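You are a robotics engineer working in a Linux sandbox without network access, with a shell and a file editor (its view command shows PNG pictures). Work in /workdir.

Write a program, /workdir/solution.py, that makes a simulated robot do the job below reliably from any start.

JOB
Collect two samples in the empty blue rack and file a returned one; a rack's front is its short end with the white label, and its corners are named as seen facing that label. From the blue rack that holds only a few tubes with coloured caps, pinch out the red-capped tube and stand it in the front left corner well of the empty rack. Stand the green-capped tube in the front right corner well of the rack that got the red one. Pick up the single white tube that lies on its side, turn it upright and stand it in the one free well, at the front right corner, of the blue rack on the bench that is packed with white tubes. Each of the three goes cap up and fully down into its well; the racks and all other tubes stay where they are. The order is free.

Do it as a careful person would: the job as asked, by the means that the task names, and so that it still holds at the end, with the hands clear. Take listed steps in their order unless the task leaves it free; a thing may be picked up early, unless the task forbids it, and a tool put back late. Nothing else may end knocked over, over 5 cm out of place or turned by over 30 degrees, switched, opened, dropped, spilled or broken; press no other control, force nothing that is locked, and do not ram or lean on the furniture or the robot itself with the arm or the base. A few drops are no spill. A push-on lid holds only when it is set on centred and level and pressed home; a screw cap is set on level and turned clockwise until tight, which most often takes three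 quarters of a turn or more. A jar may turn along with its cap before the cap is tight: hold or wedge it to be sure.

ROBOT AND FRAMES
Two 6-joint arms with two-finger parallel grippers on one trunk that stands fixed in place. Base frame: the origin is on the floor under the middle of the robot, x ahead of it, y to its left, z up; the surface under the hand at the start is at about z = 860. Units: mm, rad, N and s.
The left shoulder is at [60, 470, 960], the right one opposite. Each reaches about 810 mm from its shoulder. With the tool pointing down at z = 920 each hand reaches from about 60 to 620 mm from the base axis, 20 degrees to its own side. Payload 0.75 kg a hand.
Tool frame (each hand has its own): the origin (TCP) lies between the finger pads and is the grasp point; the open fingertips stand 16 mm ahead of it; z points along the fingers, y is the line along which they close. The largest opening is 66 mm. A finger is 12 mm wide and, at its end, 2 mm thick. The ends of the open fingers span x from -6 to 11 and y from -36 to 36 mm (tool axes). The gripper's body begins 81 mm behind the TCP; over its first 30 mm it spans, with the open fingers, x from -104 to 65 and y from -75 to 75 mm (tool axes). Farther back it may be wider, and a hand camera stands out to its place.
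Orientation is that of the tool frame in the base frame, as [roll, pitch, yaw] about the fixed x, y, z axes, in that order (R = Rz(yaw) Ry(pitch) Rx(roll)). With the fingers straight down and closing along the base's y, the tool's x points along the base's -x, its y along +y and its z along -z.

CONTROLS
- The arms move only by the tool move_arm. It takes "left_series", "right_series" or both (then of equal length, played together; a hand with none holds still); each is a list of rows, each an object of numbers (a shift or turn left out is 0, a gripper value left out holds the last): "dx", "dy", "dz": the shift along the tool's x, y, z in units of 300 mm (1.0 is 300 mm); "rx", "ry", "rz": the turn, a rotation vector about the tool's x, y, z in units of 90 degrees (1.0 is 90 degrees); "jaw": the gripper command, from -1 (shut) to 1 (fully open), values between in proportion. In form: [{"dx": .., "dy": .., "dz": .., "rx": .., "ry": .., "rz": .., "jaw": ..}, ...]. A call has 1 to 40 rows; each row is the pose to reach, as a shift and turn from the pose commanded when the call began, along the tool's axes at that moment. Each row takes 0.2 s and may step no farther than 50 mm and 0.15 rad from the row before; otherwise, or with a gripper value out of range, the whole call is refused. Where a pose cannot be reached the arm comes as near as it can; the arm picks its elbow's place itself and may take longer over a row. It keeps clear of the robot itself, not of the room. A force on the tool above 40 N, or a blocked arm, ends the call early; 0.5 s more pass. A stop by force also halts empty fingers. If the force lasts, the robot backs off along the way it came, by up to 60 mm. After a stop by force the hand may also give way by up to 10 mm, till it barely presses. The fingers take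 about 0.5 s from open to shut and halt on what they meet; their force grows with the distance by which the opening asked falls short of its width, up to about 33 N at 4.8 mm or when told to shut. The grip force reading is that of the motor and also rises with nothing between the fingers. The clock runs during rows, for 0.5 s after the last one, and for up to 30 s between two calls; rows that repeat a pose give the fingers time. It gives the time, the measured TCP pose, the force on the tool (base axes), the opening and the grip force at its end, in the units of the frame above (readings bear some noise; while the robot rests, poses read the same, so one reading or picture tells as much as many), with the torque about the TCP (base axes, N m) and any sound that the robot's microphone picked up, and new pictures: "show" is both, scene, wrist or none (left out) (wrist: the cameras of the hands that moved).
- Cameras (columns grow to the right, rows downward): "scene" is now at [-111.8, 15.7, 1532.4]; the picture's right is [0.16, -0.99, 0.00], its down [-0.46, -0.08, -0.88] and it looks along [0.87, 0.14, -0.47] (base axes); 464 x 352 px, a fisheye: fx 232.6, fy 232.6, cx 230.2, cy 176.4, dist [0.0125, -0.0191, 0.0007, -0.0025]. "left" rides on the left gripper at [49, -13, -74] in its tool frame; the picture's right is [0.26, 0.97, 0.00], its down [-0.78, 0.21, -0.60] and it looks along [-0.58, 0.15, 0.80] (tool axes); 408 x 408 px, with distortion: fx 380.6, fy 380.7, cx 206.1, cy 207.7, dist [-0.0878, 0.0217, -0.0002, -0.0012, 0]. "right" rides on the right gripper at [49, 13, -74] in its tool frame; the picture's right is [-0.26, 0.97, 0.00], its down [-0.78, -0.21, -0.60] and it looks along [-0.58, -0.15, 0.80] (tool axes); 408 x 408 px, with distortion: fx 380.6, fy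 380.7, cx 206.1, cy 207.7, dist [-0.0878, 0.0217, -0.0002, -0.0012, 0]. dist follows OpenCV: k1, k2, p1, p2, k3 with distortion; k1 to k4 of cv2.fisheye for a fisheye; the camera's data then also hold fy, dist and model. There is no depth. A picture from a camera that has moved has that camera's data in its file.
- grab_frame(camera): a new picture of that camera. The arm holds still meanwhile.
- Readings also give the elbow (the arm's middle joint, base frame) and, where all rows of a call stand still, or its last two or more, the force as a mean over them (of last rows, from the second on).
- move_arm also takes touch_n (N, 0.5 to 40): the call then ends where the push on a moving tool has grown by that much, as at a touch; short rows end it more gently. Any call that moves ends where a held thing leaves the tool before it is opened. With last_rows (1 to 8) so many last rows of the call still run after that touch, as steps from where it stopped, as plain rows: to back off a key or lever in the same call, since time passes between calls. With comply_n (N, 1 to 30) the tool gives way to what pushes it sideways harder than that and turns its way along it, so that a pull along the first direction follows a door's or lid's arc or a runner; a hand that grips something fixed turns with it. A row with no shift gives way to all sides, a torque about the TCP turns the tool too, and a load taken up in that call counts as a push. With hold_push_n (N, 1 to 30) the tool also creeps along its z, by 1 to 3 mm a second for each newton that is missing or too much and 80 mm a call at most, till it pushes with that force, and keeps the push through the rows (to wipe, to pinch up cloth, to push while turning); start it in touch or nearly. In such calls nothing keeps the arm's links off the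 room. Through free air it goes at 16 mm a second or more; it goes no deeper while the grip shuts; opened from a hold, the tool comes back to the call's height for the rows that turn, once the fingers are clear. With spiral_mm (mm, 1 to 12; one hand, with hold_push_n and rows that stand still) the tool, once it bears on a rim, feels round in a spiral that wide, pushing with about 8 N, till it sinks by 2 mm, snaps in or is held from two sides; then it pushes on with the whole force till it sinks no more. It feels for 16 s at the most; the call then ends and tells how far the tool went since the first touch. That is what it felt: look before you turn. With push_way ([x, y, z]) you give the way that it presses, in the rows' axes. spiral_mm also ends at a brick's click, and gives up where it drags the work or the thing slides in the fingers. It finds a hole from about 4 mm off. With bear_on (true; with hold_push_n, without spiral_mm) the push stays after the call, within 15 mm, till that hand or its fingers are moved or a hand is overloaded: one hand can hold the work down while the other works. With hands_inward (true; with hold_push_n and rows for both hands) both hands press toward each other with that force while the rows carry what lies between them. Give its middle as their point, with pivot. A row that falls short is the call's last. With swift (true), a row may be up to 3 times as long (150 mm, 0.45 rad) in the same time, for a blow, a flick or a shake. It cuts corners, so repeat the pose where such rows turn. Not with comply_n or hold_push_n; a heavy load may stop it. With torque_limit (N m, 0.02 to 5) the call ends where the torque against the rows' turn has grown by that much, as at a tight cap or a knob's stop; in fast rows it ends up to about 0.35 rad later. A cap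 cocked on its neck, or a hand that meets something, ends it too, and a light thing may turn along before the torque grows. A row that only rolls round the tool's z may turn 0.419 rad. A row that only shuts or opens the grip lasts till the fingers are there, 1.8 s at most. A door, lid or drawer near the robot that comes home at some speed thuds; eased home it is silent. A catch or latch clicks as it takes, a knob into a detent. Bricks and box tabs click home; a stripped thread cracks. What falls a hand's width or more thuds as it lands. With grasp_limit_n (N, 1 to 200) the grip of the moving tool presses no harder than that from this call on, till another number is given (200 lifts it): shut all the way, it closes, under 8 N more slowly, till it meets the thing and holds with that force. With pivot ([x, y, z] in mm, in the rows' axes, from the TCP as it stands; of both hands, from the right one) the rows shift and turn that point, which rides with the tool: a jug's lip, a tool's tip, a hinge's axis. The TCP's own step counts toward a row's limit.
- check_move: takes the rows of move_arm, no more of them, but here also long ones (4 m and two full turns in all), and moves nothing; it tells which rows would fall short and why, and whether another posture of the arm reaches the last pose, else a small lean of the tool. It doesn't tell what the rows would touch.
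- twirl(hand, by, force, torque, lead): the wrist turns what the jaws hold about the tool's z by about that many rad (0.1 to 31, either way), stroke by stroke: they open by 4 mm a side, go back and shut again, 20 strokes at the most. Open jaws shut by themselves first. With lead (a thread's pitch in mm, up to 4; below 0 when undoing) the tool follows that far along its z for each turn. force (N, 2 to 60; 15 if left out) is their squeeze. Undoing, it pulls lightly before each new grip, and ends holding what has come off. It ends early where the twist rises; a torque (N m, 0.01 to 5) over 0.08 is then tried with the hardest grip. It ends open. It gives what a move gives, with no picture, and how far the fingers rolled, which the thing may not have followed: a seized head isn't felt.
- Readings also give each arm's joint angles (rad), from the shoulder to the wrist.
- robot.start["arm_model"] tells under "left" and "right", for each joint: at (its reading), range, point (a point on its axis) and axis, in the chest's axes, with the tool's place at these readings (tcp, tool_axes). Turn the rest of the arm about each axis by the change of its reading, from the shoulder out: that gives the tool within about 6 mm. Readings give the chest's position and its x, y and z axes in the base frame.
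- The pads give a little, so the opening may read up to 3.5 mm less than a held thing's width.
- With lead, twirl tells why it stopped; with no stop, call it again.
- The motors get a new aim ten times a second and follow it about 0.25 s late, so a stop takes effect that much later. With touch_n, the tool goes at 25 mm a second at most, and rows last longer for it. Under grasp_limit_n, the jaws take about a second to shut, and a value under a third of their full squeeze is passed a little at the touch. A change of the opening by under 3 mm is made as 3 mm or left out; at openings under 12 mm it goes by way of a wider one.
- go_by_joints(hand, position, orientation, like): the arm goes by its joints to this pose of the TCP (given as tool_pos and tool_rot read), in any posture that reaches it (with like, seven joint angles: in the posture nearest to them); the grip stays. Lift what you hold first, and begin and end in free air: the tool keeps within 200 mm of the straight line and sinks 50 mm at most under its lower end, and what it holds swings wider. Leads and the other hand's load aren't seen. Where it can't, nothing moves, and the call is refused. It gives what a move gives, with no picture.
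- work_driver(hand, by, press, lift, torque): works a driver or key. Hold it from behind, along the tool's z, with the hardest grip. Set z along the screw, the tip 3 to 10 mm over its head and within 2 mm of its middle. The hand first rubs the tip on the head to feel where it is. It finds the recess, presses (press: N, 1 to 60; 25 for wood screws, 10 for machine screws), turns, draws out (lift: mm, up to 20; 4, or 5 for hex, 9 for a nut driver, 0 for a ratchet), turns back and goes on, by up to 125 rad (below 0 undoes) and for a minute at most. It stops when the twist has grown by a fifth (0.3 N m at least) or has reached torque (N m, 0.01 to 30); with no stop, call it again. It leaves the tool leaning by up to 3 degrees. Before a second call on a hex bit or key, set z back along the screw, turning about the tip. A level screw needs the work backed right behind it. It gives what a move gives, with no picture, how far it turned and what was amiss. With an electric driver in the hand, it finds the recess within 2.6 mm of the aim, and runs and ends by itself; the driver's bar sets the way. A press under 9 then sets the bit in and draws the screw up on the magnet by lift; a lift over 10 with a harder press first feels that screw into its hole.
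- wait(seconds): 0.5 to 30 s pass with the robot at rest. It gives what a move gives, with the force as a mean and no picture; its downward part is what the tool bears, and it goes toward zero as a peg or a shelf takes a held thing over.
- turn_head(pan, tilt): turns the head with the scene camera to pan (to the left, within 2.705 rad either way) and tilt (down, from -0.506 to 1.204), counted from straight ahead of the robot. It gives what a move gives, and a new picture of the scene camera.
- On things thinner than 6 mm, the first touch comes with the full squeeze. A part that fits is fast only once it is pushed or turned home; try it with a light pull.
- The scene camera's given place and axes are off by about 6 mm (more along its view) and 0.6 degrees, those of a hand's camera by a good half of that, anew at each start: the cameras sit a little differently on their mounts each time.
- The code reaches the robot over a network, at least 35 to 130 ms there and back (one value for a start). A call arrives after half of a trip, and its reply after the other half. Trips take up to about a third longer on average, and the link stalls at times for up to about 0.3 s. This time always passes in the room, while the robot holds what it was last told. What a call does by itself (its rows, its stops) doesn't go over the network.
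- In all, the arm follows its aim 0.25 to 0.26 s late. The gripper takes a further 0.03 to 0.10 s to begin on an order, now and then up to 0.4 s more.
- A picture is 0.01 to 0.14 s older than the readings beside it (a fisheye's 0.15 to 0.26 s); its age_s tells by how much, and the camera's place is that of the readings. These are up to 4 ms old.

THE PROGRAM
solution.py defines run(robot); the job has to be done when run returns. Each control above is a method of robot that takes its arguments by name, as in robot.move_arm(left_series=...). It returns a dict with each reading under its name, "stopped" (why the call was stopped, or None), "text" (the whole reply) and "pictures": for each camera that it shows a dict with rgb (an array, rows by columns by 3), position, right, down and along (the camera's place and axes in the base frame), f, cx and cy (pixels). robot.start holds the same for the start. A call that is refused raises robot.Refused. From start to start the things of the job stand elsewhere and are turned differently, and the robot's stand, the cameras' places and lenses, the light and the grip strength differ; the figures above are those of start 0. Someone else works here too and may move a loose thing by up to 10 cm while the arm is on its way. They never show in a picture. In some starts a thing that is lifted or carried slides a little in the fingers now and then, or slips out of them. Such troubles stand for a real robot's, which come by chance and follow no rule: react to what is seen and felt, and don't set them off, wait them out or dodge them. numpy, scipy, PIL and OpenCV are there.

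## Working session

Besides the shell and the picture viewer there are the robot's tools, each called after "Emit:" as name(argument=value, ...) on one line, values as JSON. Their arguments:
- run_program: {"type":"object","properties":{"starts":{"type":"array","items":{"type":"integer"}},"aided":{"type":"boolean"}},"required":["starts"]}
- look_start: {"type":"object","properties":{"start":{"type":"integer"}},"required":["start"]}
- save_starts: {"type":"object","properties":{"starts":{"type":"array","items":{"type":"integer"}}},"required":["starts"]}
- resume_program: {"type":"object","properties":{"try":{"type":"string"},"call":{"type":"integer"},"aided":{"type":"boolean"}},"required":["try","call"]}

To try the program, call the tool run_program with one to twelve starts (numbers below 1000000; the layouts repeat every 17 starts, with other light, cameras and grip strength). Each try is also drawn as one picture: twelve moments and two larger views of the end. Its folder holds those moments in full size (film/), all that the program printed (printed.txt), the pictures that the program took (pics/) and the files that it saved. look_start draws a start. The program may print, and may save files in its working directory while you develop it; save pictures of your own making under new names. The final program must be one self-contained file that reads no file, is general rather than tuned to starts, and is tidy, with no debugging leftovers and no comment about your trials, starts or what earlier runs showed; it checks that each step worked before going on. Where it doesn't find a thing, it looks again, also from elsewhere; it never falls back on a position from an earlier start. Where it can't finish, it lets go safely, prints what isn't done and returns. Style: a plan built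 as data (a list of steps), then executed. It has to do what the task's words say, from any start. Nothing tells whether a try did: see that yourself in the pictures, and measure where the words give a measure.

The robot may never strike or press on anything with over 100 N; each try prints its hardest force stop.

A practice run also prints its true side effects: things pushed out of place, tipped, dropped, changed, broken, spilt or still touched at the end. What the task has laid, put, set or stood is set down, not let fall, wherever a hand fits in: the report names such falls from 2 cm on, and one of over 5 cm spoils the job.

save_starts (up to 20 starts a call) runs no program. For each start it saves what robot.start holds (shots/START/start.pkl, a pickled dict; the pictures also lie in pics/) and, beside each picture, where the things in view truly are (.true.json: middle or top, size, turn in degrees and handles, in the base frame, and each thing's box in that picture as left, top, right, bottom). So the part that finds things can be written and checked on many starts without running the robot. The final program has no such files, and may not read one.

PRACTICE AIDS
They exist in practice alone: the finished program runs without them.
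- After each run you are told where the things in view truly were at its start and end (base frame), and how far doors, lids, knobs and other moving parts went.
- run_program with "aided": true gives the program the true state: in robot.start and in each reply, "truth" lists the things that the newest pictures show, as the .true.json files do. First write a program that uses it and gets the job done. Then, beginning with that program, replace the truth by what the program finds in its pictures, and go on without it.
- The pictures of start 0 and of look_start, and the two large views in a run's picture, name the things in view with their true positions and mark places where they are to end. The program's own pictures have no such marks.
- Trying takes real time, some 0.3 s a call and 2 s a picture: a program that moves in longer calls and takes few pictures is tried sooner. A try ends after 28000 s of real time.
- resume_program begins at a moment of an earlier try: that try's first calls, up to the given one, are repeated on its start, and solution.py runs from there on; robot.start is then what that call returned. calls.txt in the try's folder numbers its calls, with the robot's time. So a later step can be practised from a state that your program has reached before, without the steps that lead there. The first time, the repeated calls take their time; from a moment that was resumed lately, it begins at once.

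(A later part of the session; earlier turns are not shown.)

```bash
cd /workdir; sed -n 1,320p src/b_vision.py
```

```text
# ---------------------------------------------------------------- pictures

def camera_pose(data):
    axes = np.array([data["right"], data["down"], data["along"]], float).T
    return pose(Rotation.from_matrix(axes).as_matrix(), data["position"])


class Picture:
    """A hand camera's picture, with the arm's readings at that moment."""

    def __init__(self, data, joints, opening):
        self.rgb = np.asarray(data["rgb"], np.float32)
        self.grey = cv2.cvtColor(self.rgb, cv2.COLOR_RGB2GRAY)
        self.matrix = np.array([[data["f"], 0, data["cx"]], [0, data.get("fy", data["f"]), data["cy"]], [0, 0, 1]])
        self.dist = np.array(data.get("dist", np.zeros(5)), float)
        self.joints, self.opening = joints, opening

    def project(self, camera, points):
        local = carry(inverse(camera), points)
        depth = np.maximum(local[..., 2], 1e-3)
        x, y = np.clip(local[..., 0] / depth, -2, 2), np.clip(local[..., 1] / depth, -2, 2)
        k1, k2, p1, p2, k3 = self.dist
        r2 = np.minimum(x * x + y * y, 1.5)
        gain = 1 + r2 * (k1 + r2 * (k2 + r2 * k3))
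        bent = np.stack([x * gain + 2 * p1 * x * y + p2 * (r2 + 2 * x * x),
                         y * gain + p1 * (r2 + 2 * y * y) + 2 * p2 * x * y], -1)
        return bent * np.diag(self.matrix)[:2] + self.matrix[:2, 2]

    def inside(self, pixels, margin=1):
        return ((pixels > margin) & (pixels < np.array(self.grey.shape[::-1]) - 1 - margin)).all(-1)

    def rays(self, camera, pixels):
        flat = cv2.undistortPoints(np.asarray(pixels, float).reshape(-1, 1, 2), self.matrix, self.dist)[:, 0]
        return unit(np.c_[flat, np.ones(len(flat))] @ camera[:3, :3].T)

    def on_plane(self, camera, pixels, height):
        rays = self.rays(camera, pixels)
        return camera[:3, 3] + rays * ((height - camera[2, 3]) / np.minimum(rays[:, 2:], -0.05))

    def plan(self, camera, box, grain, height, image=None):
        """The picture as seen from straight above on a level plane, and where that is inside the picture."""
        x, y = np.meshgrid(np.arange(box[0], box[1] + 1e-6, grain), np.arange(box[2], box[3] + 1e-6, grain))
        pixels = self.project(camera, np.stack([x, y, np.full_like(x, height)], -1)).astype(np.float32)
        image = self.grey if image is None else image
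        return cv2.remap(image, pixels[..., 0], pixels[..., 1], cv2.INTER_LINEAR), self.inside(pixels)


def sample(image, pixels):
    """Grey or colour values at the pixels; NaN outside the picture."""
    if image.ndim == 3:
        return np.stack([sample(image[..., k], pixels) for k in range(image.shape[2])], -1)
    return map_coordinates(image, [pixels[..., 1], pixels[..., 0]], order=1, cval=np.nan)


def blurred(image, sigma):
    return cv2.GaussianBlur(image, (0, 0), sigma)


def softened(residuals, scale):
    """Residuals whose squares grow only slowly beyond the scale, so that outliers count little."""
    return np.sign(residuals) * scale * np.sqrt(np.log1p((residuals / scale) ** 2))


# ---------------------------------------------------------------- the camera's seat on the gripper

def finger_edges(picture, mount):
    """Pixels along the outlines of both fingertips, with the outward normals there."""
    points, ways, sides = [], [], []
    for side in (-1, 1):
        corners = (FINGER_OUTLINE + [0, picture.opening / 2, 0]) * [1, side, 1]
        for start, end, count in zip(corners, corners[1:], (14, 7, 14)):
            points.append(start + np.linspace(0.1, 0.9, count)[:, None] * (end - start))
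            ways.append(np.tile(end - start, (count, 1)))
            sides += [side] * count
    points, ways = np.vstack(points), np.vstack(ways)
    pixels = picture.project(mount, points)
    along = unit(picture.project(mount, points + 0.01 * ways) - pixels)
    return pixels, np.array(sides)[:, None] * np.c_[along[:, 1], -along[:, 0]]


def fit_mount(pictures, given):
    """The camera's true pose in the tool frame, from the dark fingers' outlines at several openings."""
    greys = [blurred(picture.rgb.mean(2), 0.8) for picture in pictures]
    logs = [np.log(blurred(grey, 1.2) + 8) for grey in greys]

    def mount(step):
        return nudged(given, step, given[:3, 3])

    def contrast(shift):
        total = 0.0
        for picture, image in zip(pictures, logs):
            pixels, normals = finger_edges(picture, shifted(given, given[:3, :3] @ shift))
            step = sample(image, pixels + 3 * normals) - sample(image, pixels - 3 * normals)
            total += np.nansum(np.clip(step, -0.3, 0.3))
        return total

    span = np.arange(-9, 9.1, 1.5)
    shift = np.array(max(product(span, span, (-7, -3.5, 0, 3.5, 7)), key=contrast))
    shift = minimize(lambda s: -contrast(s), shift, method="Nelder-Mead",
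                     options=dict(xatol=0.1, fatol=0.1, initial_simplex=shift + np.vstack([np.zeros(3), np.eye(3)]))).x
    step = np.r_[given[:3, :3] @ shift, 0, 0, 0]
    for reach in (4.0, 2.5, 2.0):
        offsets = np.arange(-reach, reach + 0.01, 0.2)
        found = []
        for picture, grey in zip(pictures, greys):
            pixels, normals = finger_edges(picture, mount(step))
            across = pixels[:, None] + offsets[:, None] * normals[:, None]
            slope = np.nan_to_num(sample(grey, across + normals[:, None]) - sample(grey, across - normals[:, None]))
            best = slope.argmax(1)
            found.append((pixels + offsets[best, None] * normals,
                          (slope.max(1) > 3) & (best > 0) & (best < len(offsets) - 1)))

        def residuals(step):
            errors = []
            for picture, (edge, seen) in zip(pictures, found):
                pixels, normals = finger_edges(picture, mount(step))
                errors.append(((pixels - edge) * normals).sum(1) * seen / 0.6)
            return np.r_[softened(np.concatenate(errors), 1.0), step[:3] / 3, step[3:] / 0.004]

        step = least_squares(residuals, step, x_scale=[1] * 3 + [0.01] * 3, method="lm").x
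    return mount(step), float(np.mean([seen.mean() for _, seen in found]))


# ---------------------------------------------------------------- racks in pictures

@dataclass
class Sighting:
    """A rack in a picture: the camera's pose in the rack's frame."""
    picture: Picture
    camera: np.ndarray
    marks: int
    margin: float = 0.0


ANYWHERE = np.array([30, 30, 30, 0.05, 0.05, 0.2])


def correlate(image, template):
    border = len(template) // 2
    padded = cv2.copyMakeBorder(image, border, border, border, border, cv2.BORDER_REPLICATE)
    return cv2.matchTemplate(padded, template.astype(np.float32), cv2.TM_CCOEFF_NORMED)


def mark_scores(picture, camera, box, grain, packed):
    """How much each point of a plan view looks like a cap's socket (packed rack) or a crossing of well walls."""
    plan, valid = picture.plan(camera, box, grain, CAP_Z if packed else 0.0)
    plan = blurred(plan, 0.3 / grain)
    half = int(round(3.6 / grain))
    x, y = np.meshgrid(*[np.arange(-half, half + 1) * grain] * 2)
    if packed:
        radius = np.hypot(x, y)
        scores = correlate(plan, np.clip((radius - 1.3) / 0.9, 0, 1) * np.clip((5 - radius) / 2, 0.3, 1))
    else:
        wall, kernel = np.exp(-x * x / 0.7), np.ones((1, int(2.8 / grain) | 1), np.uint8)
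        along = correlate(cv2.morphologyEx(plan, cv2.MORPH_TOPHAT, kernel), wall)
        across = correlate(cv2.morphologyEx(plan, cv2.MORPH_TOPHAT, kernel.T), wall.T)
        scores = np.sqrt(np.maximum(along, 0) * np.maximum(across, 0))
    whole = cv2.erode(valid.astype(np.uint8), np.ones((2 * half - 1,) * 2, np.uint8), borderValue=0) > 0
    return scores * whole


def find_marks(picture, camera, box, grain, packed):
    scores = mark_scores(picture, camera, box, grain, packed)
    peaks = cv2.dilate(scores, np.ones((int(5 / grain) | 1,) * 2, np.uint8))
    r, c = np.nonzero((scores > (0.5 if packed else 0.42)) & (scores >= peaks))
    top = scores[r, c]

    def vertex(before, after):
        return 0.5 * (after - before) / (2 * top - before - after + 1e-9)

    x = box[0] + (c + vertex(scores[r, c - 1], scores[r, c + 1])) * grain
    y = box[2] + (r + vertex(scores[r - 1, c], scores[r + 1, c])) * grain
    return np.c_[x, y], top


def grow_lattices(points, scores, least, seeds=25):
    """Groups of points that lie on a nearly square lattice of the wells' pitch, as (points, lattice indices)."""
    if len(points) < least:
        return []
    tree, used, lattices = cKDTree(points), np.zeros(len(points), bool), []
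    sites = np.array(list(product(range(-12, 13), repeat=2)), float)
    for seed in np.argsort(-scores):
        arms = points - points[seed]
        lengths = np.linalg.norm(arms, axis=1)
        near = np.nonzero(np.abs(lengths / PITCH - 1.02) < 0.22)[0]
        pairs = [(scores[a] + scores[b], a, b) for a in near for b in near
                 if arms[a, 0] * arms[b, 1] - arms[a, 1] * arms[b, 0] > 0.97 * lengths[a] * lengths[b]]
        if used[seed] or not pairs:
            continue
        members, indices = np.array([seed, *max(pairs)[1:]]), np.array([[0, 0], [1, 0], [0, 1.0]])
        for reach in (1.6, 2.3, 3.2, 4.5, 6.5, 9, 14):
            trial = sites[np.linalg.norm(sites, axis=1) <= reach]
            wide = len(members) >= 14 and np.ptp(indices, axis=0).min() >= 3
            warp = cv2.findHomography(indices, points[members])[0] if wide else None
            if warp is None:
                affine = np.linalg.lstsq(np.c_[indices, np.ones(len(indices))], points[members], rcond=None)[0]
                expected = np.c_[trial, np.ones(len(trial))] @ affine
            else:
                expected = cv2.perspectiveTransform(trial[None], warp)[0]
            gaps, nearest = tree.query(expected)
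            if (gaps < 1.2).sum() < 3:
                break
            members, indices = nearest[gaps < 1.2], trial[gaps < 1.2]
        linked = (np.abs(indices[:, None] - indices).max(-1) == 1).sum(1) >= 2
        used[members] = True
        if linked.sum() >= least and np.ptp(indices[linked], axis=0).min() >= 1:
            lattices.append((points[members[linked]], indices[linked]))
        seeds -= 1
        if not seeds:
            break
    return sorted(lattices, key=lambda lattice: -len(lattice[0]))


def lattice_yaw(points, indices):
    affine = np.linalg.lstsq(np.c_[indices, np.ones(len(indices))], points, rcond=None)[0]
    return heading(affine[0] + [affine[1, 1], -affine[1, 0]])


def resect(picture, camera, seen, true, height, spread):
    """The camera pose at which the marks seen at these plan positions come to lie at their true ones."""
    pixels = picture.project(camera, np.c_[seen, np.full(len(seen), height)])
    points = np.c_[true, np.full(len(true), height)]
    middle = points.mean(0)

    def residuals(step):
        errors = (picture.project(nudged(camera, step, middle), points) - pixels).ravel() / 0.3
        return np.r_[softened(errors, 1.5), step / spread]

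    start = np.r_[(true - seen).mean(0), 0, 0, 0, 0]
    return nudged(camera, least_squares(residuals, start, x_scale=[1] * 3 + [0.01] * 3, method="lm").x, middle)


def extent_scores(picture, camera, packed, reach):
    """How well the rack's extent fits the picture if it is moved by whole wells, up to reach each way."""
    grain, per_cell = 0.5, 18
    columns, rows = COLUMNS + 2 * reach, ROWS + 2 * reach
    box = (-columns * PITCH / 2, columns * PITCH / 2 - grain, -rows * PITCH / 2, rows * PITCH / 2 - grain)
    height = CAP_Z if packed else 0.0
    light, valid = picture.plan(camera, box, grain, height, picture.rgb.max(2))
    light = light * valid

    def evidence(strength, brightness):
        typical = max(np.median(np.sort(strength.ravel())[-12:]), 0.05)
        lit = brightness > 0.4 * np.median(brightness[strength > 0.6 * typical].tolist() or [255])
        return (np.clip(strength / (0.6 * typical), 0, 1) - 0.55) * lit

    def window_sums(values, shape):
        return cv2.matchTemplate(values.astype(np.float32), np.ones(shape, np.float32), cv2.TM_CCORR)

    if packed:
        scores = cv2.dilate(mark_scores(picture, camera, box, grain, True), np.ones((3, 3), np.uint8))
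        centres = np.s_[per_cell // 2::per_cell, per_cell // 2::per_cell]
        return 2 * window_sums(evidence(scores[centres] - 0.3, cv2.blur(light, (13, 13))[centres]), (ROWS, COLUMNS))
    plan = picture.plan(camera, box, grain, height)[0]
    total = 0
    for flip, shape in ((False, (ROWS, COLUMNS - 1)), (True, (COLUMNS, ROWS - 1))):
        grey, bright, whole = (cv2.blur(image.T.copy() if flip else image, (1, 11))[per_cell // 2::per_cell]
                               for image in (plan, light, valid.astype(np.float32)))
        lines = np.arange(per_cell, grey.shape[1], per_cell)
        crest = np.maximum.reduce([grey[:, lines + k] for k in (-1, 0, 1)])
        ridge = (crest - np.maximum(grey[:, lines - 4], grey[:, lines + 4])) / (crest + 20)
        seen = np.minimum(whole[:, lines - 4], whole[:, lines + 4]) > 0.99
        sums = window_sums(evidence(ridge * seen, bright[:, lines] * seen), shape)
        total = total + (sums.T if flip else sums)
    return total


def track_rack(picture, camera, packed, spread=(3, 3, 0.6, 0.004, 0.004, 0.008)):
    """Finds a rack within a few millimetres of its place; camera is the expected pose in the rack's frame."""
    height, phase = (CAP_Z, PITCH / 2) if packed else (0.0, 0.0)
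    half = np.array([COLUMNS, ROWS]) * PITCH / 2
    for tolerance in (1.2, 0.7):
        seen, _ = find_marks(picture, camera, (-half[0] - 2, half[0] + 2, -half[1] - 2, half[1] + 2), 0.3, packed)
        true = np.round((seen - phase) / PITCH) * PITCH + phase
        within = (np.abs(true) < half - 1).all(1)
        seen, true = seen[within], true[within]
        agree = np.linalg.norm((seen - true)[:, None] - (seen - true), axis=2) < tolerance
        good = agree[agree.sum(1).argmax()] if len(seen) else agree.any(0)
        if good.sum() < max(3, 0.4 * len(seen)):
            return None
        camera = resect(picture, camera, seen[good], true[good], height, np.array(spread))
    return Sighting(picture, camera, int(good.sum()))


def whole_wells_off(sighting, packed):
    """Whether the rack's extent fits clearly better somewhere else on its lattice."""
    scores = extent_scores(sighting.picture, sighting.camera, packed, 3)
    return scores.max() > scores[3, 3] + 2.5


def settle_rack(picture, camera, lattice, packed):
    """Refines a lattice into a Sighting of the whole rack. The camera's pose is in a frame along the lattice."""
    points, indices = lattice
    height, phase = (CAP_Z, PITCH / 2) if packed else (0.0, 0.0)
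    quarter = np.round(lattice_yaw(points, indices) / (np.pi / 2)) * np.pi / 2
    true = np.round(indices @ turn(UP * quarter)[:2, :2].T) * PITCH + phase
    true += PITCH * np.round((points - true).mean(0) / PITCH)
    camera = resect(picture, camera, points, true, height, ANYWHERE)
    reach, options = 7, []
    steps = np.arange(-reach, reach + 1) * PITCH
    for yaw in (0, np.pi / 2):
        turned = level(0, 0, 0, yaw) @ camera
        scores = extent_scores(picture, turned, packed, reach)
        for flat in np.argsort(-scores.ravel())[:2]:
            row, column = np.unravel_index(flat, scores.shape)
            options.append((scores[row, column], shifted(turned, [-steps[column], -steps[row], 0])))
    options.sort(key=lambda option: -option[0])
    sighting = track_rack(picture, options[0][1], packed, ANYWHERE)
    return sighting and replace(sighting, margin=float(options[0][0] - options[1][0]))


def whiteness(picture, camera, points, height):
    """Red over blue around these plan positions: high on white tubes, low on a blue rack."""
    around = np.concatenate([points + offset for offset in ((2.6, 0), (-2.6, 0), (0, 2.6), (0, -2.6))])
    colour = np.nanmean(sample(picture.rgb, picture.project(camera, np.c_[around, np.full(len(around), height)])), 0)
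    return colour[0] / (colour[2] + 1)


def lattices_of_kind(picture, camera, box, grain, packed, least):
    lattices = grow_lattices(*find_marks(picture, camera, box, grain, packed), least)
```

```bash
cd /workdir; sed -n 321,620p src/b_vision.py
```

```text
    return [lattice for lattice in lattices
            if (whiteness(picture, camera, lattice[0], CAP_Z if packed else 0.0) > 0.52) == packed]


def search_racks(picture, camera):
    """All racks that a picture shows, as (packed, Sighting), not yet told front from back."""
    size = np.array(picture.grey.shape[::-1]) - 1.0
    middle = picture.on_plane(camera, [size / 2], RACK_Z)[0]
    reach = float(np.clip(0.8 * np.linalg.norm(middle - camera[:3, 3]), 100, 270))
    candidates = []
    for packed, yaw in [(True, 0.0)] + [(False, k * np.pi / 12) for k in range(6)]:
        frame = level(*middle, yaw)
        for points, indices in lattices_of_kind(picture, inverse(frame) @ camera, (-reach, reach) * 2, 0.6, packed, 14):
            own = level(*points.mean(0), 0, lattice_yaw(points, indices))
            local = carry(inverse(own), np.c_[points, np.zeros(len(points))])[:, :2]
            candidates.append((packed, frame @ own, (local, indices)))
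    found, taken = [], []
    for packed, frame, lattice in sorted(candidates, key=lambda candidate: -len(candidate[2][0])):
        if all(np.linalg.norm(frame[:2, 3] - other) > 60 for other in taken):
            taken.append(frame[:2, 3])
            sighting = settle_rack(picture, inverse(frame) @ camera, lattice, packed)
            if sighting and sighting.marks >= 14:
                found.append((packed, sighting))
    return found


def colour_name(rgb):
    red, green, blue = rgb
    if 1.5 * green - 0.5 * blue < 0.48 * red and red > max(blue, 20):
        return "red"
    if red < 0.6 * green and green > max(blue, 25):
        return "green"
    if red > max(1.2 * min(green, blue), 50):
        return "other"
    return "white" if red > max(0.7 * blue, 130) else None


def cap_colour(sighting, well):
    angles = np.arange(12) * np.pi / 6
    ring = well_centre(well, CAP_Z) + 2.9 * np.c_[np.cos(angles), np.sin(angles), 0 * angles]
    return colour_name(np.median(sample(sighting.picture.rgb, sighting.picture.project(sighting.camera, ring)), 0))


def read_caps(sightings):
    """The cap colour of each filled well. A coloured cap must show in half of the views, a white one in all."""
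    caps = {}
    for well in product(range(COLUMNS), range(ROWS)):
        names = [cap_colour(sighting, well) for sighting in sightings]
        for name in ("white", "other", "green", "red"):
            if names.count(name) >= len(names) / (1 if name == "white" else 2):
                caps[well] = name
    return caps


def cap_excess(sighting, well, colour):
    """How much too high a tube stands in this well; None if no such cap is seen there.
    A white cap is told by its socket, a coloured one by its far edge."""
    centre = well_centre(well, CAP_Z)
    ray = centre - sighting.camera[:3, 3]
    away = unit(ray * [1, 1, 0])
    aside = np.cross(away, UP)
    if colour == "white":
        marks, _ = find_marks(sighting.picture, sighting.camera, np.repeat(centre[:2], 2) + [-12, 12, -12, 12], 0.3, True)
        along, across = np.array([away[:2], aside[:2]]) @ (marks - centre[:2]).T
        along = along[(np.abs(across) < 1.8) & (along > -1.8) & (along < 4.5)]
        offset = along.min() if len(along) else None
    else:
        along = np.arange(-8, 20, 0.25)
        strip = centre + along[:, None, None] * away + np.outer([-1, 0, 1], aside)
        seen = sample(sighting.picture.rgb, sighting.picture.project(sighting.camera, strip)).mean(1)
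        along = along[[colour_name(rgb) == colour for rgb in seen]]
        offset = along.max() - TUBE_RADIUS if len(along) >= 10 else None
    return None if offset is None else float(offset * -ray[2] / np.hypot(*ray[:2]))


def label_vote(sighting):
    """Positive if the picture shows the label at the front or a bare back end, negative if it is the other way round."""
    end = np.sign(sighting.camera[1, 3])
    if unit(sighting.camera[:3, 3] - LABEL * [1, end, 1])[1] * end < 0.25:
        return 0.0
    label = LABEL * [1, end, 1] + np.outer(np.linspace(-28, 28, 29), [1, 0, 0])
    strip, wall = sample(sighting.picture.rgb, sighting.picture.project(sighting.camera, [label, label + [0, -2 * end, 12]]))
    if not (np.minimum(strip[:, 2], wall[:, 2]) > 30).mean() > 0.8:
        return 0.0
    paler = np.nanmedian(strip[:, 0] / (strip[:, 2] + 5)) - np.nanmedian(wall[:, 0] / (wall[:, 2] + 5))
    return float(-end * np.clip((paler - 0.16) / 0.12, -1, 1))


def free_well_vote(sighting):
    """Like label_vote, going by the packed rack's free well at its front right corner."""
    front, back = (cap_excess(sighting, well, "white") is None for well in (FRONT_RIGHT, (0, ROWS - 1)))
    return 0.5 * (front - back)


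# ---------------------------------------------------------------- tubes in pictures

@dataclass
class View:
    """A picture of a tube: the heights between which it shows, and how far off the camera's place may be (mm)."""
    picture: Picture
    camera: np.ndarray
    span: tuple
    slack: float = 0.3

    def project(self, points):
        return self.picture.project(self.camera, points)

    def scale(self, point):
        """Pixels to the millimetre."""
        return self.picture.matrix[0, 0] / carry(inverse(self.camera), point)[2]

    def ends(self, tube):
        """The pixels of the two ends of the part that shows, first the one that is a true end of the tube."""
        return self.project(on_axis(tube, np.array(self.span[::-1] if self.span[0] else self.span, float)))


def on_axis(tube, heights):
    return carry(tube, np.multiply.outer(heights, UP))


def middle_of(tube):
    return on_axis(tube, TUBE_LENGTH / 2)


def on_skin(tube, camera, heights):
    """Points on the side of the tube that faces the camera."""
    eye = carry(inverse(tube), camera[:3, 3])
    return carry(tube, np.multiply.outer(heights, UP) + 3.4 * unit(eye * [1, 1, 0]))


def tube_outline(view, tube):
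    """The outline of a tube in pieces of five pixels, and the outward normals there."""
    eye, (low, high) = carry(inverse(tube), view.camera[:3, 3]), view.span

    def surface(heights, angles):
        radii = np.interp(heights, *TUBE_PROFILE.T)
        return view.project(carry(tube, np.c_[radii * np.cos(angles), radii * np.sin(angles), heights]))

    foot, cap = view.project(on_axis(tube, np.array(view.span)))
    up = unit(cap - foot)
    right = np.array([up[1], -up[0]])
    heights = np.linspace(low + 3, high - 2, 5 * int((high - low) / 9))
    flank = np.arccos(min(1, TUBE_RADIUS / np.hypot(*eye[:2])))
    pixels = [surface(heights, heading(eye) + side * flank) for side in (-1, 1)]
    normals = [np.tile(right * np.sign((side - foot).mean(0) @ right), (len(side), 1)) for side in pixels]
    if low == 0:
        pixels.append(surface(np.zeros(5), heading(eye) + np.linspace(-0.8, 0.8, 5)))
        across = unit(np.gradient(pixels[-1], axis=0)) @ [[0, -1], [1, 0]]
        normals.append(-across * np.sign(across[2] @ up))
    if high == TUBE_LENGTH:
        fan = np.linspace(-1.1, 1.1, 10) if low else np.linspace(-0.8, 0.8, 5)
        rim = surface(np.repeat(TUBE_PROFILE[-2:, 0], 48), np.tile(np.arange(48) * np.pi / 24, 2))
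        normals.append(np.outer(np.cos(fan), up) + np.outer(np.sin(fan), right))
        pixels.append(rim[(normals[-1] @ rim.T).argmax(1)])
    return np.vstack(pixels).reshape(-1, 5, 2), np.vstack(normals).reshape(-1, 5, 2)


def tones(picture, sigma):
    """Brightness, warmth (red against blue) and tint (red or green against blue), all on a log scale."""
    red, green, blue = np.moveaxis(np.log(blurred(picture.rgb, sigma) + 15), -1, 0)
    return np.dstack([0.45 * (red + green) + 0.1 * blue, red - blue, np.maximum(red, green) - blue])


def tube_scores(view, image, tube, shifts):
    """How well a tube stands out in a picture's tones after each of these shifts along its own axes."""
    middle = on_axis(tube, np.mean(view.span))
    offsets = view.project(middle + shifts @ tube[:3, :3].T) - view.project(middle)

    def probe(points):
        maps = (points.reshape(-1, 2) + offsets[:, None]).astype(np.float32)
        seen = cv2.remap(image, maps, None, cv2.INTER_LINEAR, borderMode=cv2.BORDER_REPLICATE)
        return seen.reshape(len(shifts), *points.shape[:-1], 3)

    pixels, normals = tube_outline(view, tube)
    seen = probe(pixels[..., None, :] + normals[..., None, :] * view.scale(middle) * np.array([[-2.3], [-0.9], [0.9], [2.3]]))
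    brighter, _, tinted = np.moveaxis((seen[..., :2, :] - seen[..., 2:, :]).mean((2, 3)), -1, 0)
    scores = np.log1p(np.maximum(np.maximum(brighter, -0.6 * brighter) + 1.5 * tinted, 0) / 0.15).mean(1)
    if view.span[0] == 0:
        scores += 2.5 * probe(view.project(on_skin(tube, view.camera, LIQUID)))[..., 1].min(1)
    return scores


def seek_tube(views, guess, pivot, spread):
    """The pose near the guess at which the tube stands out best in all views."""
    grids = [stride * np.arange(-int(2.2 * each / stride), int(2.2 * each / stride) + 1)
             for each, stride in zip(spread, (0.8, 0.8, 1.0, 0.06, 0.06, 1.0))]
    shifts, options = np.array(list(product(*grids[:3]))), []
    images = [tones(view.picture, max(0.6, 0.35 * view.scale(on_axis(guess, pivot)))) for view in views]
    for swing in product(*grids[3:]):
        tube = guess @ nudged(np.eye(4), np.r_[0, 0, 0, swing], UP * pivot)
        scores = sum(tube_scores(view, image, tube, shifts) for view, image in zip(views, images))
        scores -= 0.04 * (((shifts / spread[:3]) ** 2).sum(1) + ((swing / spread[3:]) ** 2).sum())
        options.append((scores.max(), tube @ pose(None, shifts[scores.argmax()])))
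    return max(options, key=lambda option: option[0])[1]


def trace_tube(view, tube):
    """Fits a tube's outline, whose width may give a little, to the nearest edges in a picture.
    Gives the share of it that fits and the pixels of its ends."""
    pixels, normals = (each.reshape(-1, 2) for each in tube_outline(view, tube))
    middle, scale = pixels.mean(0), view.scale(on_axis(tube, np.mean(view.span)))
    image, step = np.log(blurred(view.picture.rgb, 0.6) + 40), np.zeros(4)

    def moved(points, step):
        return (points - middle) @ turn(UP * step[2])[:2, :2] + middle + scale * step[:2]

    def errors(step):
        return ((edges - moved(pixels, step)) * ways).sum(1) - step[3]

    def residuals(step):
        return np.r_[softened(errors(step) * found / 0.4, 1.2), step / [1.5, 1.5, 0.03, 0.5]]

    for window in (max(2.0, 1.3 * scale), max(2.0, 1.0 * scale), max(1.5, 0.5 * scale)):
        offsets = np.linspace(-window, window, 25)
        ways = moved(pixels + normals, step) - moved(pixels, step)
        across = (moved(pixels, step) + step[3] * ways)[:, None] + offsets[:, None] * ways[:, None]
        change = sample(image, across + 0.7 * ways[:, None]) - sample(image, across - 0.7 * ways[:, None])
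        slope = np.nan_to_num(np.linalg.norm(change, axis=2))
        best = (slope * np.exp(-0.3 * (offsets / window) ** 2)).argmax(1)
        found = (slope.max(1) > 0.05) & (best > 0) & (best < len(offsets) - 1)
        edges = across[np.arange(len(best)), best]
        step = least_squares(residuals, step, x_scale=[1, 1, 0.05, 1], method="lm").x
    return float(np.mean(found & (np.abs(errors(step)) < max(0.7, 0.25 * scale)))), moved(view.ends(tube), step)


def measure_tube(views, guess, pivot, spread):
    """The pose of a tube that is within a spread of the guess: shifts along its own axes, and turns about them at the
    height of the pivot. Also gives for each view the share of the outline that fits, 0 where the view disagrees."""
    spread = np.array(spread, float)
    start = seek_tube(views, guess, pivot, spread)
    traces, plain = ([trace_tube(view, tube) for view in views] for tube in (start, guess))
    if min(quality for quality, _ in plain) > min(quality for quality, _ in traces) + 0.2:
        start, traces = guess, plain

    def posed(step):
        return guess @ nudged(np.eye(4), step, UP * pivot)

    def misfits(step):
        tube, errors = posed(step), []
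        for view, (quality, ends) in zip(views, traces):
            along = unit(ends[1] - ends[0])
            (across, lengthwise), (far, _) = (view.ends(tube) - ends) @ [[along[1], along[0]], [-along[0], along[1]]]
            noise = view.scale(on_axis(tube, np.mean(view.span))) * np.array([view.slack, view.slack + 0.4, 0.3]) + [0, 0, 1.2]
            errors.append(np.array([across, lengthwise, far - across]) / noise * (quality > 0.5))
        return np.array(errors)

    step = least_squares(lambda step: np.r_[softened(misfits(step).ravel(), 2.0), step / spread],
                         difference(inverse(guess) @ start, np.eye(4), UP * pivot), x_scale=spread, method="lm").x
    return posed(step), np.array([quality for quality, _ in traces]) * (np.abs(misfits(step)).max(1) < 4)


def measure_lying(view, guess, spread):
    tube, (quality,) = measure_tube([view], guess, TUBE_LENGTH / 2, (0.1, spread, spread, 0.06, 0.01, 0.01))
    return tube, quality


def lying_frame(middle, direction):
    """A level tube with its cap toward this direction."""
    return level(*middle, direction) @ pose(turn([0, np.pi / 2, 0]), (-TUBE_LENGTH / 2, 0, 0))


def search_bars(picture, camera, height):
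    """Pale bars of a tube's size on a level plane, as tube poses, the clearest first."""
    middle = picture.on_plane(camera, [np.array(picture.grey.shape[::-1]) / 2], height)[0]
    reach = int(np.clip(0.7 * np.linalg.norm(middle - camera[:3, 3]), 80, 230))
    image, bars = tones(picture, 0.8) @ np.float32([1, 0.8, 0]), []
    for direction in np.arange(18) * np.pi / 18:
        frame = level(*middle, direction)
        plan, valid = picture.plan(inverse(frame) @ camera, (-reach, reach) * 2, 1.0, 0.0, image)
        thirds, tips = cv2.blur(plan, (11, 3)), cv2.blur(plan, (3, 5))
        ridge = thirds - np.maximum(np.roll(thirds, 8, 0), np.roll(thirds, -8, 0))
        ends = cv2.blur(plan, (35, 3)) - np.maximum(np.roll(tips, 27, 1), np.roll(tips, -27, 1))
        parts = np.array([np.roll(ridge, 13, 1), ridge, np.roll(ridge, -13, 1), ends])
        scores = (0.7 * parts.min(0) + 0.3 * parts.mean(0)) * cv2.erode(valid.astype(np.uint8), np.ones((17, 55)), borderValue=0)
        for row, column in np.argwhere((scores > 0.25) & (scores >= cv2.dilate(scores, np.ones((21, 21))))):
            bars.append((scores[row, column], carry(frame, [column - reach, row - reach, 0]), direction))
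    bars.sort(key=lambda bar: -bar[0])
    return [lying_frame(place, direction) for k, (_, place, direction) in enumerate(bars)
            if all(np.linalg.norm(place - other) > 20 for _, other, _ in bars[:k])]


def flipped(tube):
    return tube @ pose(turn([np.pi, 0, 0]), UP * TUBE_LENGTH)


def bar_merits(view, bar):
    """How much a bar looks like a tube with liquid at its foot, taken as it is and the other way round.
    Both are 0 if it is no tube either way."""
    image, merits, tubelike = tones(view.picture, 0.6), [], False
    for guess in (bar, flipped(bar)):
        tube, quality = measure_lying(view, guess, 1.8)
        lower, upper = (np.nan_to_num(sample(image, view.project(on_skin(tube, view.camera, np.linspace(low, low + 11, 12)))))
                        for low in (4, 22))
        tubelike |= -0.12 < lower[:, 1].mean() < 0.6 and lower[:, 0].std() < 0.13 and quality > 0.6
        merits.append(2 + quality + np.clip(2 * (lower - upper)[:, 1].mean(), -0.5, 0.5) - np.clip(2 * lower[:, 0].std(), 0.1, 0.6))
    return np.array(merits) * tubelike
```

```bash
cd /workdir; cat src/d_world.py src/e_look.py
```

```text
# ---------------------------------------------------------------- what is known about the arms and the racks

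HALF_TURN = level(0, 0, 0, np.pi)


@dataclass(eq=False)
class Rack:
    packed: bool
    slot: slice
    caps: dict = field(default_factory=dict)
    front_known: bool = False


class Map:
    """A Kalman filter over both arms' reading errors and the racks' places, fed with the sightings of racks."""

    ARM_SPREAD = np.array([0.015, 0.015, 0.02, 0.04, 0.035, 0.03, 3, 3, 2, 0.006, 0.006, 0.006])
    RACK_SPREAD = np.array([100, 100, 1.0])
    SIGHTING_SPREAD = np.array([0.4, 0.4, 0.5, 0.004, 0.004, 0.002])

    def __init__(self, arms):
        self.slots = {arm: slice(12 * k, 12 * k + 12) for k, arm in enumerate(arms)}
        self.state = np.zeros(12 * len(arms))
        self.covariance = np.diag(np.tile(self.ARM_SPREAD, len(arms)) ** 2)
        self.racks = []

    def frame(self, rack, state=None):
        x, y, yaw = (self.state if state is None else state)[rack.slot]
        return level(x, y, RACK_Z, yaw)

    def add(self, packed, frame):
        rack = Rack(packed, slice(len(self.state), len(self.state) + 3))
        self.state, self.covariance = np.pad(self.state, (0, 3)), np.pad(self.covariance, (0, 3))
        self.racks.append(rack)
        self.relocate(rack, frame)
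        return rack

    def relocate(self, rack, frame):
        self.state[rack.slot] = *frame[:2, 3], heading(frame[:, 0])
        self.covariance[rack.slot], self.covariance[:, rack.slot] = 0, 0
        self.covariance[rack.slot, rack.slot] = np.diag(self.RACK_SPREAD ** 2)

    def loosen(self, slot, spread):
        self.covariance[slot, slot] += np.diag(np.square(spread))

    def support(self, point):
        """The height of what lies under a point."""
        for rack in self.racks:
            if (np.abs(carry(inverse(self.frame(rack)), point)[:2]) < RACK_HALF).all():
                return RACK_Z + CAP_Z * rack.packed
        return BENCH_Z

    def clearance(self, point):
        """The level distance from a point to the nearest rack."""
        return min(np.linalg.norm(np.maximum(np.abs(carry(inverse(self.frame(rack)), point)[:2]) - RACK_HALF, 0))
                   for rack in self.racks)

    def compare(self, arm, rack, sighting, state):
        """How far a sighting is from what this state predicts, how that depends on the state, and the sighting's noise."""
        def misfit(state):
            frame = self.frame(rack, state)
            predicted = arm.tool(sighting.picture.joints, state[self.slots[arm]]) @ arm.mount
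            return difference(frame @ sighting.camera, predicted, frame[:3, 3])

        here, slope = misfit(state), np.zeros((6, len(state)))
        for k in np.r_[self.slots[arm], rack.slot]:
            slope[:, k] = (here - misfit(state + 1e-5 * (np.arange(len(state)) == k))) / 1e-5
        roughness = max(1.0, np.linalg.norm(sighting.camera[:3, 3]) / 220) ** 2 * max(1.0, 60 / sighting.marks)
        return here, slope, np.diag((roughness * self.SIGHTING_SPREAD) ** 2)

    def surprise(self, arm, rack, sighting):
        """In standard deviations."""
        misfit, slope, noise = self.compare(arm, rack, sighting, self.state)
        return float(np.sqrt(misfit @ np.linalg.solve(slope @ self.covariance @ slope.T + noise, misfit)))

    def learn(self, arm, rack, sighting):
        state = self.state
        for _ in range(2):
            misfit, slope, noise = self.compare(arm, rack, sighting, state)
            gain = self.covariance @ slope.T @ np.linalg.inv(slope @ self.covariance @ slope.T + noise)
            state = self.state + gain @ (misfit + slope @ (state - self.state))
        self.state, self.covariance = state, self.covariance - gain @ slope @ self.covariance
        for each, slot in self.slots.items():
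            each.errors = state[slot]

    def absorb(self, arm, rack, sighting):
        """Learns from a sighting, whose frame is first turned to agree with the rack's. The rack may have been moved."""
        seen = arm.camera(sighting.picture) @ inverse(sighting.camera)
        if seen[:3, 0] @ self.frame(rack)[:3, 0] < 0:
            sighting.camera, seen = HALF_TURN @ sighting.camera, seen @ HALF_TURN
        self.loosen(self.slots[arm], 0.02 * self.ARM_SPREAD)
        self.loosen(rack.slot, [0.1, 0.1, 0.001])
        if self.surprise(arm, rack, sighting) > 5:
            rack.front_known &= apart(seen[:, 3], self.frame(rack)[:, 3]) < 8
            self.relocate(rack, seen)
        if self.surprise(arm, rack, sighting) > 5:
            self.loosen(self.slots[arm], 0.3 * self.ARM_SPREAD)
        self.learn(arm, rack, sighting)


# ---------------------------------------------------------------- moving about and looking

LEANS = np.arange(0, 0.8, 0.13)
SWINGS = np.arange(-6, 7) * 0.25
GAZE = np.array([-0.49, 0.0, 0.87])
BENCH_MIDDLE = np.array([400.0, 0.0, BENCH_Z])
BENCH_SPOTS = [np.array([x, y, BENCH_Z]) for x in (290, 420, 560) for y in (-320, -160, 0, 160, 320)]


class Scout:
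    """Both arms, moved safely, and what their cameras find on the bench."""

    def __init__(self, robot):
        self.arms = [Arm(robot, "left"), Arm(robot, "right")]
        self.arms[0].other, self.arms[1].other = self.arms[::-1]
        self.map = Map(self.arms)
        self.racks = {}

    def centre(self, rack):
        return self.map.frame(rack)[:3, 3]

    def nearest_arm(self, point):
        return min(self.arms, key=lambda arm: apart(arm.chain.shoulder, point))

    def rise(self, arm):
        for _ in range(3):
            if arm.lowest() < TRAVEL_Z - 5:
                arm.shift(UP * (TRAVEL_Z + 10 - arm.lowest()))

    def go(self, arm, tool, opening=None):
        """Travels to a pose above everything on the racks; the other arm makes room if its hand is empty."""
        self.rise(arm)
        if arm.other.held is None and arm.leeway(tool) < 20:
            self.park(arm.other)
        if not any(arm.sweep(tool, opening, pace) for pace in (1.0, 0.5, 0.3)):
            raise Trouble(f"the {arm.side} arm was stopped on its way")

    def park(self, arm):
        self.rise(arm)
        position = arm.chain.shoulder * [1, 0.8, 1] + [230, 0, 80]
        arm.sweep(pose(leaning(arm.bearing(position), 0.1), position))

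    def view(self, arm, target, distance, bearing, lean=0.15):
        """The pose from which the arm's camera best sees a point, roughly along a bearing, and its cost."""
        eye = arm.mount[:3, 3]
        aim = eye + distance * unit(GAZE - [0, eye[1] / 120, 0])
        options = []
        for swing, tilt in product(SWINGS, LEANS):
            azimuth = arm.bearing(target) + swing
            tool = placed(leaning(azimuth, tilt), aim, target)
            options.append((arm.strain(tool) + 1.5 * wrapped(azimuth - bearing) ** 2 + 3 * (tilt - lean) ** 2
                            + shortfall(carry(tool, FINGERTIP)[2], TRAVEL_Z + 10, 10), tool))
        other = arm.other
        for cost, tool in sorted(options, key=lambda option: option[0]):
            sight_line = np.c_[np.linspace(carry(tool, eye), target, 8)[:-2], np.zeros(6)]
            if other.held is None or (arm.leeway(tool) > 20 and gap(sight_line, other.bulk(other.tool())) > 15):
                return cost, tool
        return np.inf, None

    def look(self, arm, target, distance, bearing, lean=0.15):
        """A picture of a point; None if the arm cannot bring its camera there."""
        cost, tool = self.view(arm, target, distance, bearing, lean)
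        if cost > 5:
            return None
        other = arm.other
        if other.held is None and gap(other.bulk(other.tool()), np.array([[*target, 170.0]])) < 0:
            self.park(other)
        self.go(arm, tool, FULL_OPENING if arm.held is None else None)
        return arm.picture()

    def scan(self, near):
        """Pictures of the bench, spot by spot from a point outward, and then again from other sides."""
        for swing in (0, 0.7, -0.7):
            for spot in sorted(BENCH_SPOTS, key=lambda spot: apart(spot, near)):
                arm = self.nearest_arm(spot - [0, swing, 0])
                arm = arm if arm.held is None else arm.other
                picture = self.look(arm, spot, 330, arm.bearing(spot) + swing)
                if picture:
                    yield arm, picture

    def calibrate(self):
        """Finds each camera's seat from its own fingers, seen against the bench."""
        for arm in self.arms:
            fits = []
            for ahead, swing in ((440, 0.2), (380, -0.3), (380, 0.7)):
                spot = arm.chain.shoulder * [0, 0.65, 0] + [ahead, 0, BENCH_Z + 140]
                self.go(arm, pose(leaning(arm.bearing(spot) + swing, 0.2), spot))
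                pictures = []
                for opening in (53, 33, 13):
                    arm.set_opening(opening)
                    pictures.append(arm.picture())
                fits.append(fit_mount(pictures, arm.given_mount))
                arm.mount, quality = max(fits, key=lambda fit: fit[1])
                if quality > 0.85:
                    break

    # ------------------------------------------------------------ racks

    def identify(self, packed, sighting, seen):
        """The known rack that a sighting at this frame shows, going by its place and its coloured caps."""
        count = sum(name != "white" for name in read_caps([sighting]).values())

        def doubt(rack):
            known = sum(name != "white" for name in rack.caps.values())
            return apart(seen[:, 3], self.centre(rack)) + 20 * min(abs(count - known), 3)

        return min((rack for rack in self.map.racks if rack.packed == packed), key=doubt, default=None)

    def racks_in(self, arm, picture):
        camera = arm.camera(picture)
        return [(packed, sighting, camera @ inverse(sighting.camera)) for packed, sighting in search_racks(picture, camera)
                if sighting.marks >= 20]

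    def sight(self, arm, rack, picture):
        """Finds a rack in a picture that shows most of it, and learns from that."""
        for packed, sighting, seen in self.racks_in(arm, picture) if picture else []:
            if self.identify(packed, sighting, seen) is rack and apart(seen[:, 3], self.centre(rack)) < 130:
                if sighting.margin > 2.5:
                    self.map.absorb(arm, rack, sighting)
                    return sighting
        return None

    def study(self, rack):
        """Looks at a rack from several sides to learn its place, its caps and its front. Tells whether it is there."""
        sightings, votes = [], 0.0
        arms = [arm for arm in self.arms if arm.held is None]
        arms.sort(key=lambda arm: apart(arm.chain.shoulder, self.centre(rack)))
        if len(arms) == 1:
            self.park(arms[0].other)
        for arm, swings in [(arm, swings) for swings in ((0.3, -0.3), (0.9, -0.9)) for arm in arms]:
            for swing in swings:
                centre, lengthwise = self.centre(rack), heading(self.map.frame(rack)[:3, 1])
                to_end = wrapped(2 * (lengthwise - arm.bearing(centre))) / 2
                bearing = arm.bearing(centre) + swing + np.clip(to_end, -0.3, 0.3)
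                distance = np.clip(apart(arm.chain.shoulder, centre) - 400, 235, 320)
                sighting = self.sight(arm, rack, self.look(arm, centre, distance, bearing, 0.2))
                if sighting:
                    sightings.append(sighting)
                    votes += label_vote(sighting) + (free_well_vote(sighting) if rack.packed else 0)
            if arm is arms[-1] and (not sightings or (len(sightings) >= 3 and (rack.front_known or abs(votes) > 0.9))):
                break
        if len(sightings) < 2:
            return False
        if not rack.front_known and votes < -0.2:
            self.map.state[rack.slot.stop - 1] += np.pi
            sightings = [replace(sighting, camera=HALF_TURN @ sighting.camera) for sighting in sightings]
        rack.front_known = True
        rack.caps = {} if rack.packed else read_caps(sightings)
        return True

    def find_racks(self):
        """Finds the packed rack, the source rack with its coloured caps and the empty one."""
        for arm, picture in self.scan(BENCH_MIDDLE):
            for packed, _, seen in self.racks_in(arm, picture):
                if any(apart(seen[:, 3], self.centre(rack)) < 70 for rack in self.map.racks):
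                    continue
                rack = self.map.add(packed, seen)
                if self.study(rack):
                    self.racks["packed" if packed else "source" if set(rack.caps.values()) - {"white"} else "empty"] = rack
                self.map.racks = list(self.racks.values())
            if len(self.racks) == 3:
                return
        raise Trouble(f"only these racks were found: {', '.join(self.racks) or 'none'}")

    def refind(self, rack):
        """Studies a rack anew, and searches for it if it is gone from its place."""
        if self.study(rack):
            return
        for arm, picture in self.scan(self.centre(rack)):
            for packed, sighting, seen in self.racks_in(arm, picture):
                if self.identify(packed, sighting, seen) is rack:
                    self.map.relocate(rack, seen)
                    rack.front_known = False
                    if self.study(rack):
                        return
        raise Lost("a rack is nowhere to be seen")

    def track(self, arm, rack, frame):
        """Looks at a rack that is within a few millimetres of this frame. Gives the sighting and the rack's frame as
        this hand sees it. If too little of the rack shows, the sighting has no marks and the frame stays."""
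        picture = arm.picture()
        expected = inverse(frame) @ arm.camera(picture)
        sighting = track_rack(picture, expected, rack.packed) or Sighting(picture, expected, 0)
        return sighting, arm.camera(picture) @ inverse(sighting.camera)

    # ------------------------------------------------------------ loose tubes

    def bars_in(self, view):
        return [bar for support in (BENCH_Z, RACK_Z) for bar in search_bars(view.picture, view.camera, support + TUBE_RADIUS)[:8]
                if self.map.support(middle_of(bar)) == support and bar_merits(view, bar).any()]

    def inspect(self, bar):
        """Looks at a bar from several sides. If it is a lying tube, gives its pose and its cap's colour."""
        seen, merits, nearest = [], np.zeros(2), self.nearest_arm(middle_of(bar))
        for arm, swing in [(nearest, swing) for swing in (0.5, -0.5, 0, 1.2, -1.2)] + [(nearest.other, 0)]:
            middle = middle_of(bar)
            picture = self.look(arm, middle, 170, arm.bearing(middle) + swing, 0.0)
            view = picture and View(picture, arm.camera(picture), WHOLE)
            near = [each for each in (self.bars_in(view) if view else [])
                    if np.linalg.norm(middle_of(each) - middle) < (8 if seen else 30)]
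            if near:
                bar = near[0] if near[0][:3, 2] @ bar[:3, 2] > 0 else flipped(near[0])
                seen.append((view, bar))
                merits += bar_merits(view, bar)
            fits = [measure_lying(view, flipped(each) if merits.argmax() else each, 1.8) for view, each in seen]
            clear = len(fits) >= 2 and max(quality for _, quality in fits) >= 0.8
            if (swing < 0 and not seen) or (clear and abs(merits[0] - merits[1]) > 0.3):
                break
        if not clear:
            return None
        caps = [view.project(on_skin(tube, view.camera, [39, 40, 41])) for (view, _), (tube, _) in zip(seen, fits)]
        colours = [colour_name(np.median(sample(view.picture.rgb, cap), 0)) for (view, _), cap in zip(seen, caps)]
        return max(fits, key=lambda fit: fit[1])[0], next((name for name in ("red", "green") if name in colours), "white")

    def candidates(self, near, looks):
        """Bars in so many pictures of the bench; those that seem to lie on a rack come last."""
        on_racks = []
        for arm, picture in islice(self.scan(near), looks):
            for bar in self.bars_in(View(picture, arm.camera(picture), WHOLE)):
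                if bar[2, 3] > RACK_Z:
                    on_racks.append(bar)
                else:
                    yield bar
        yield from on_racks

    def find_lying(self, colour, near, looks):
        """Searches for a lying tube with this cap colour."""
        rejected = []
        for bar in self.candidates(near, looks):
            middle = middle_of(bar)
            if sum(apart(middle, place) < 15 for place in rejected) < 2:
                found = self.inspect(bar)
                if found and found[1] == colour:
                    return found[0]
                rejected.append(middle)
        return None
```

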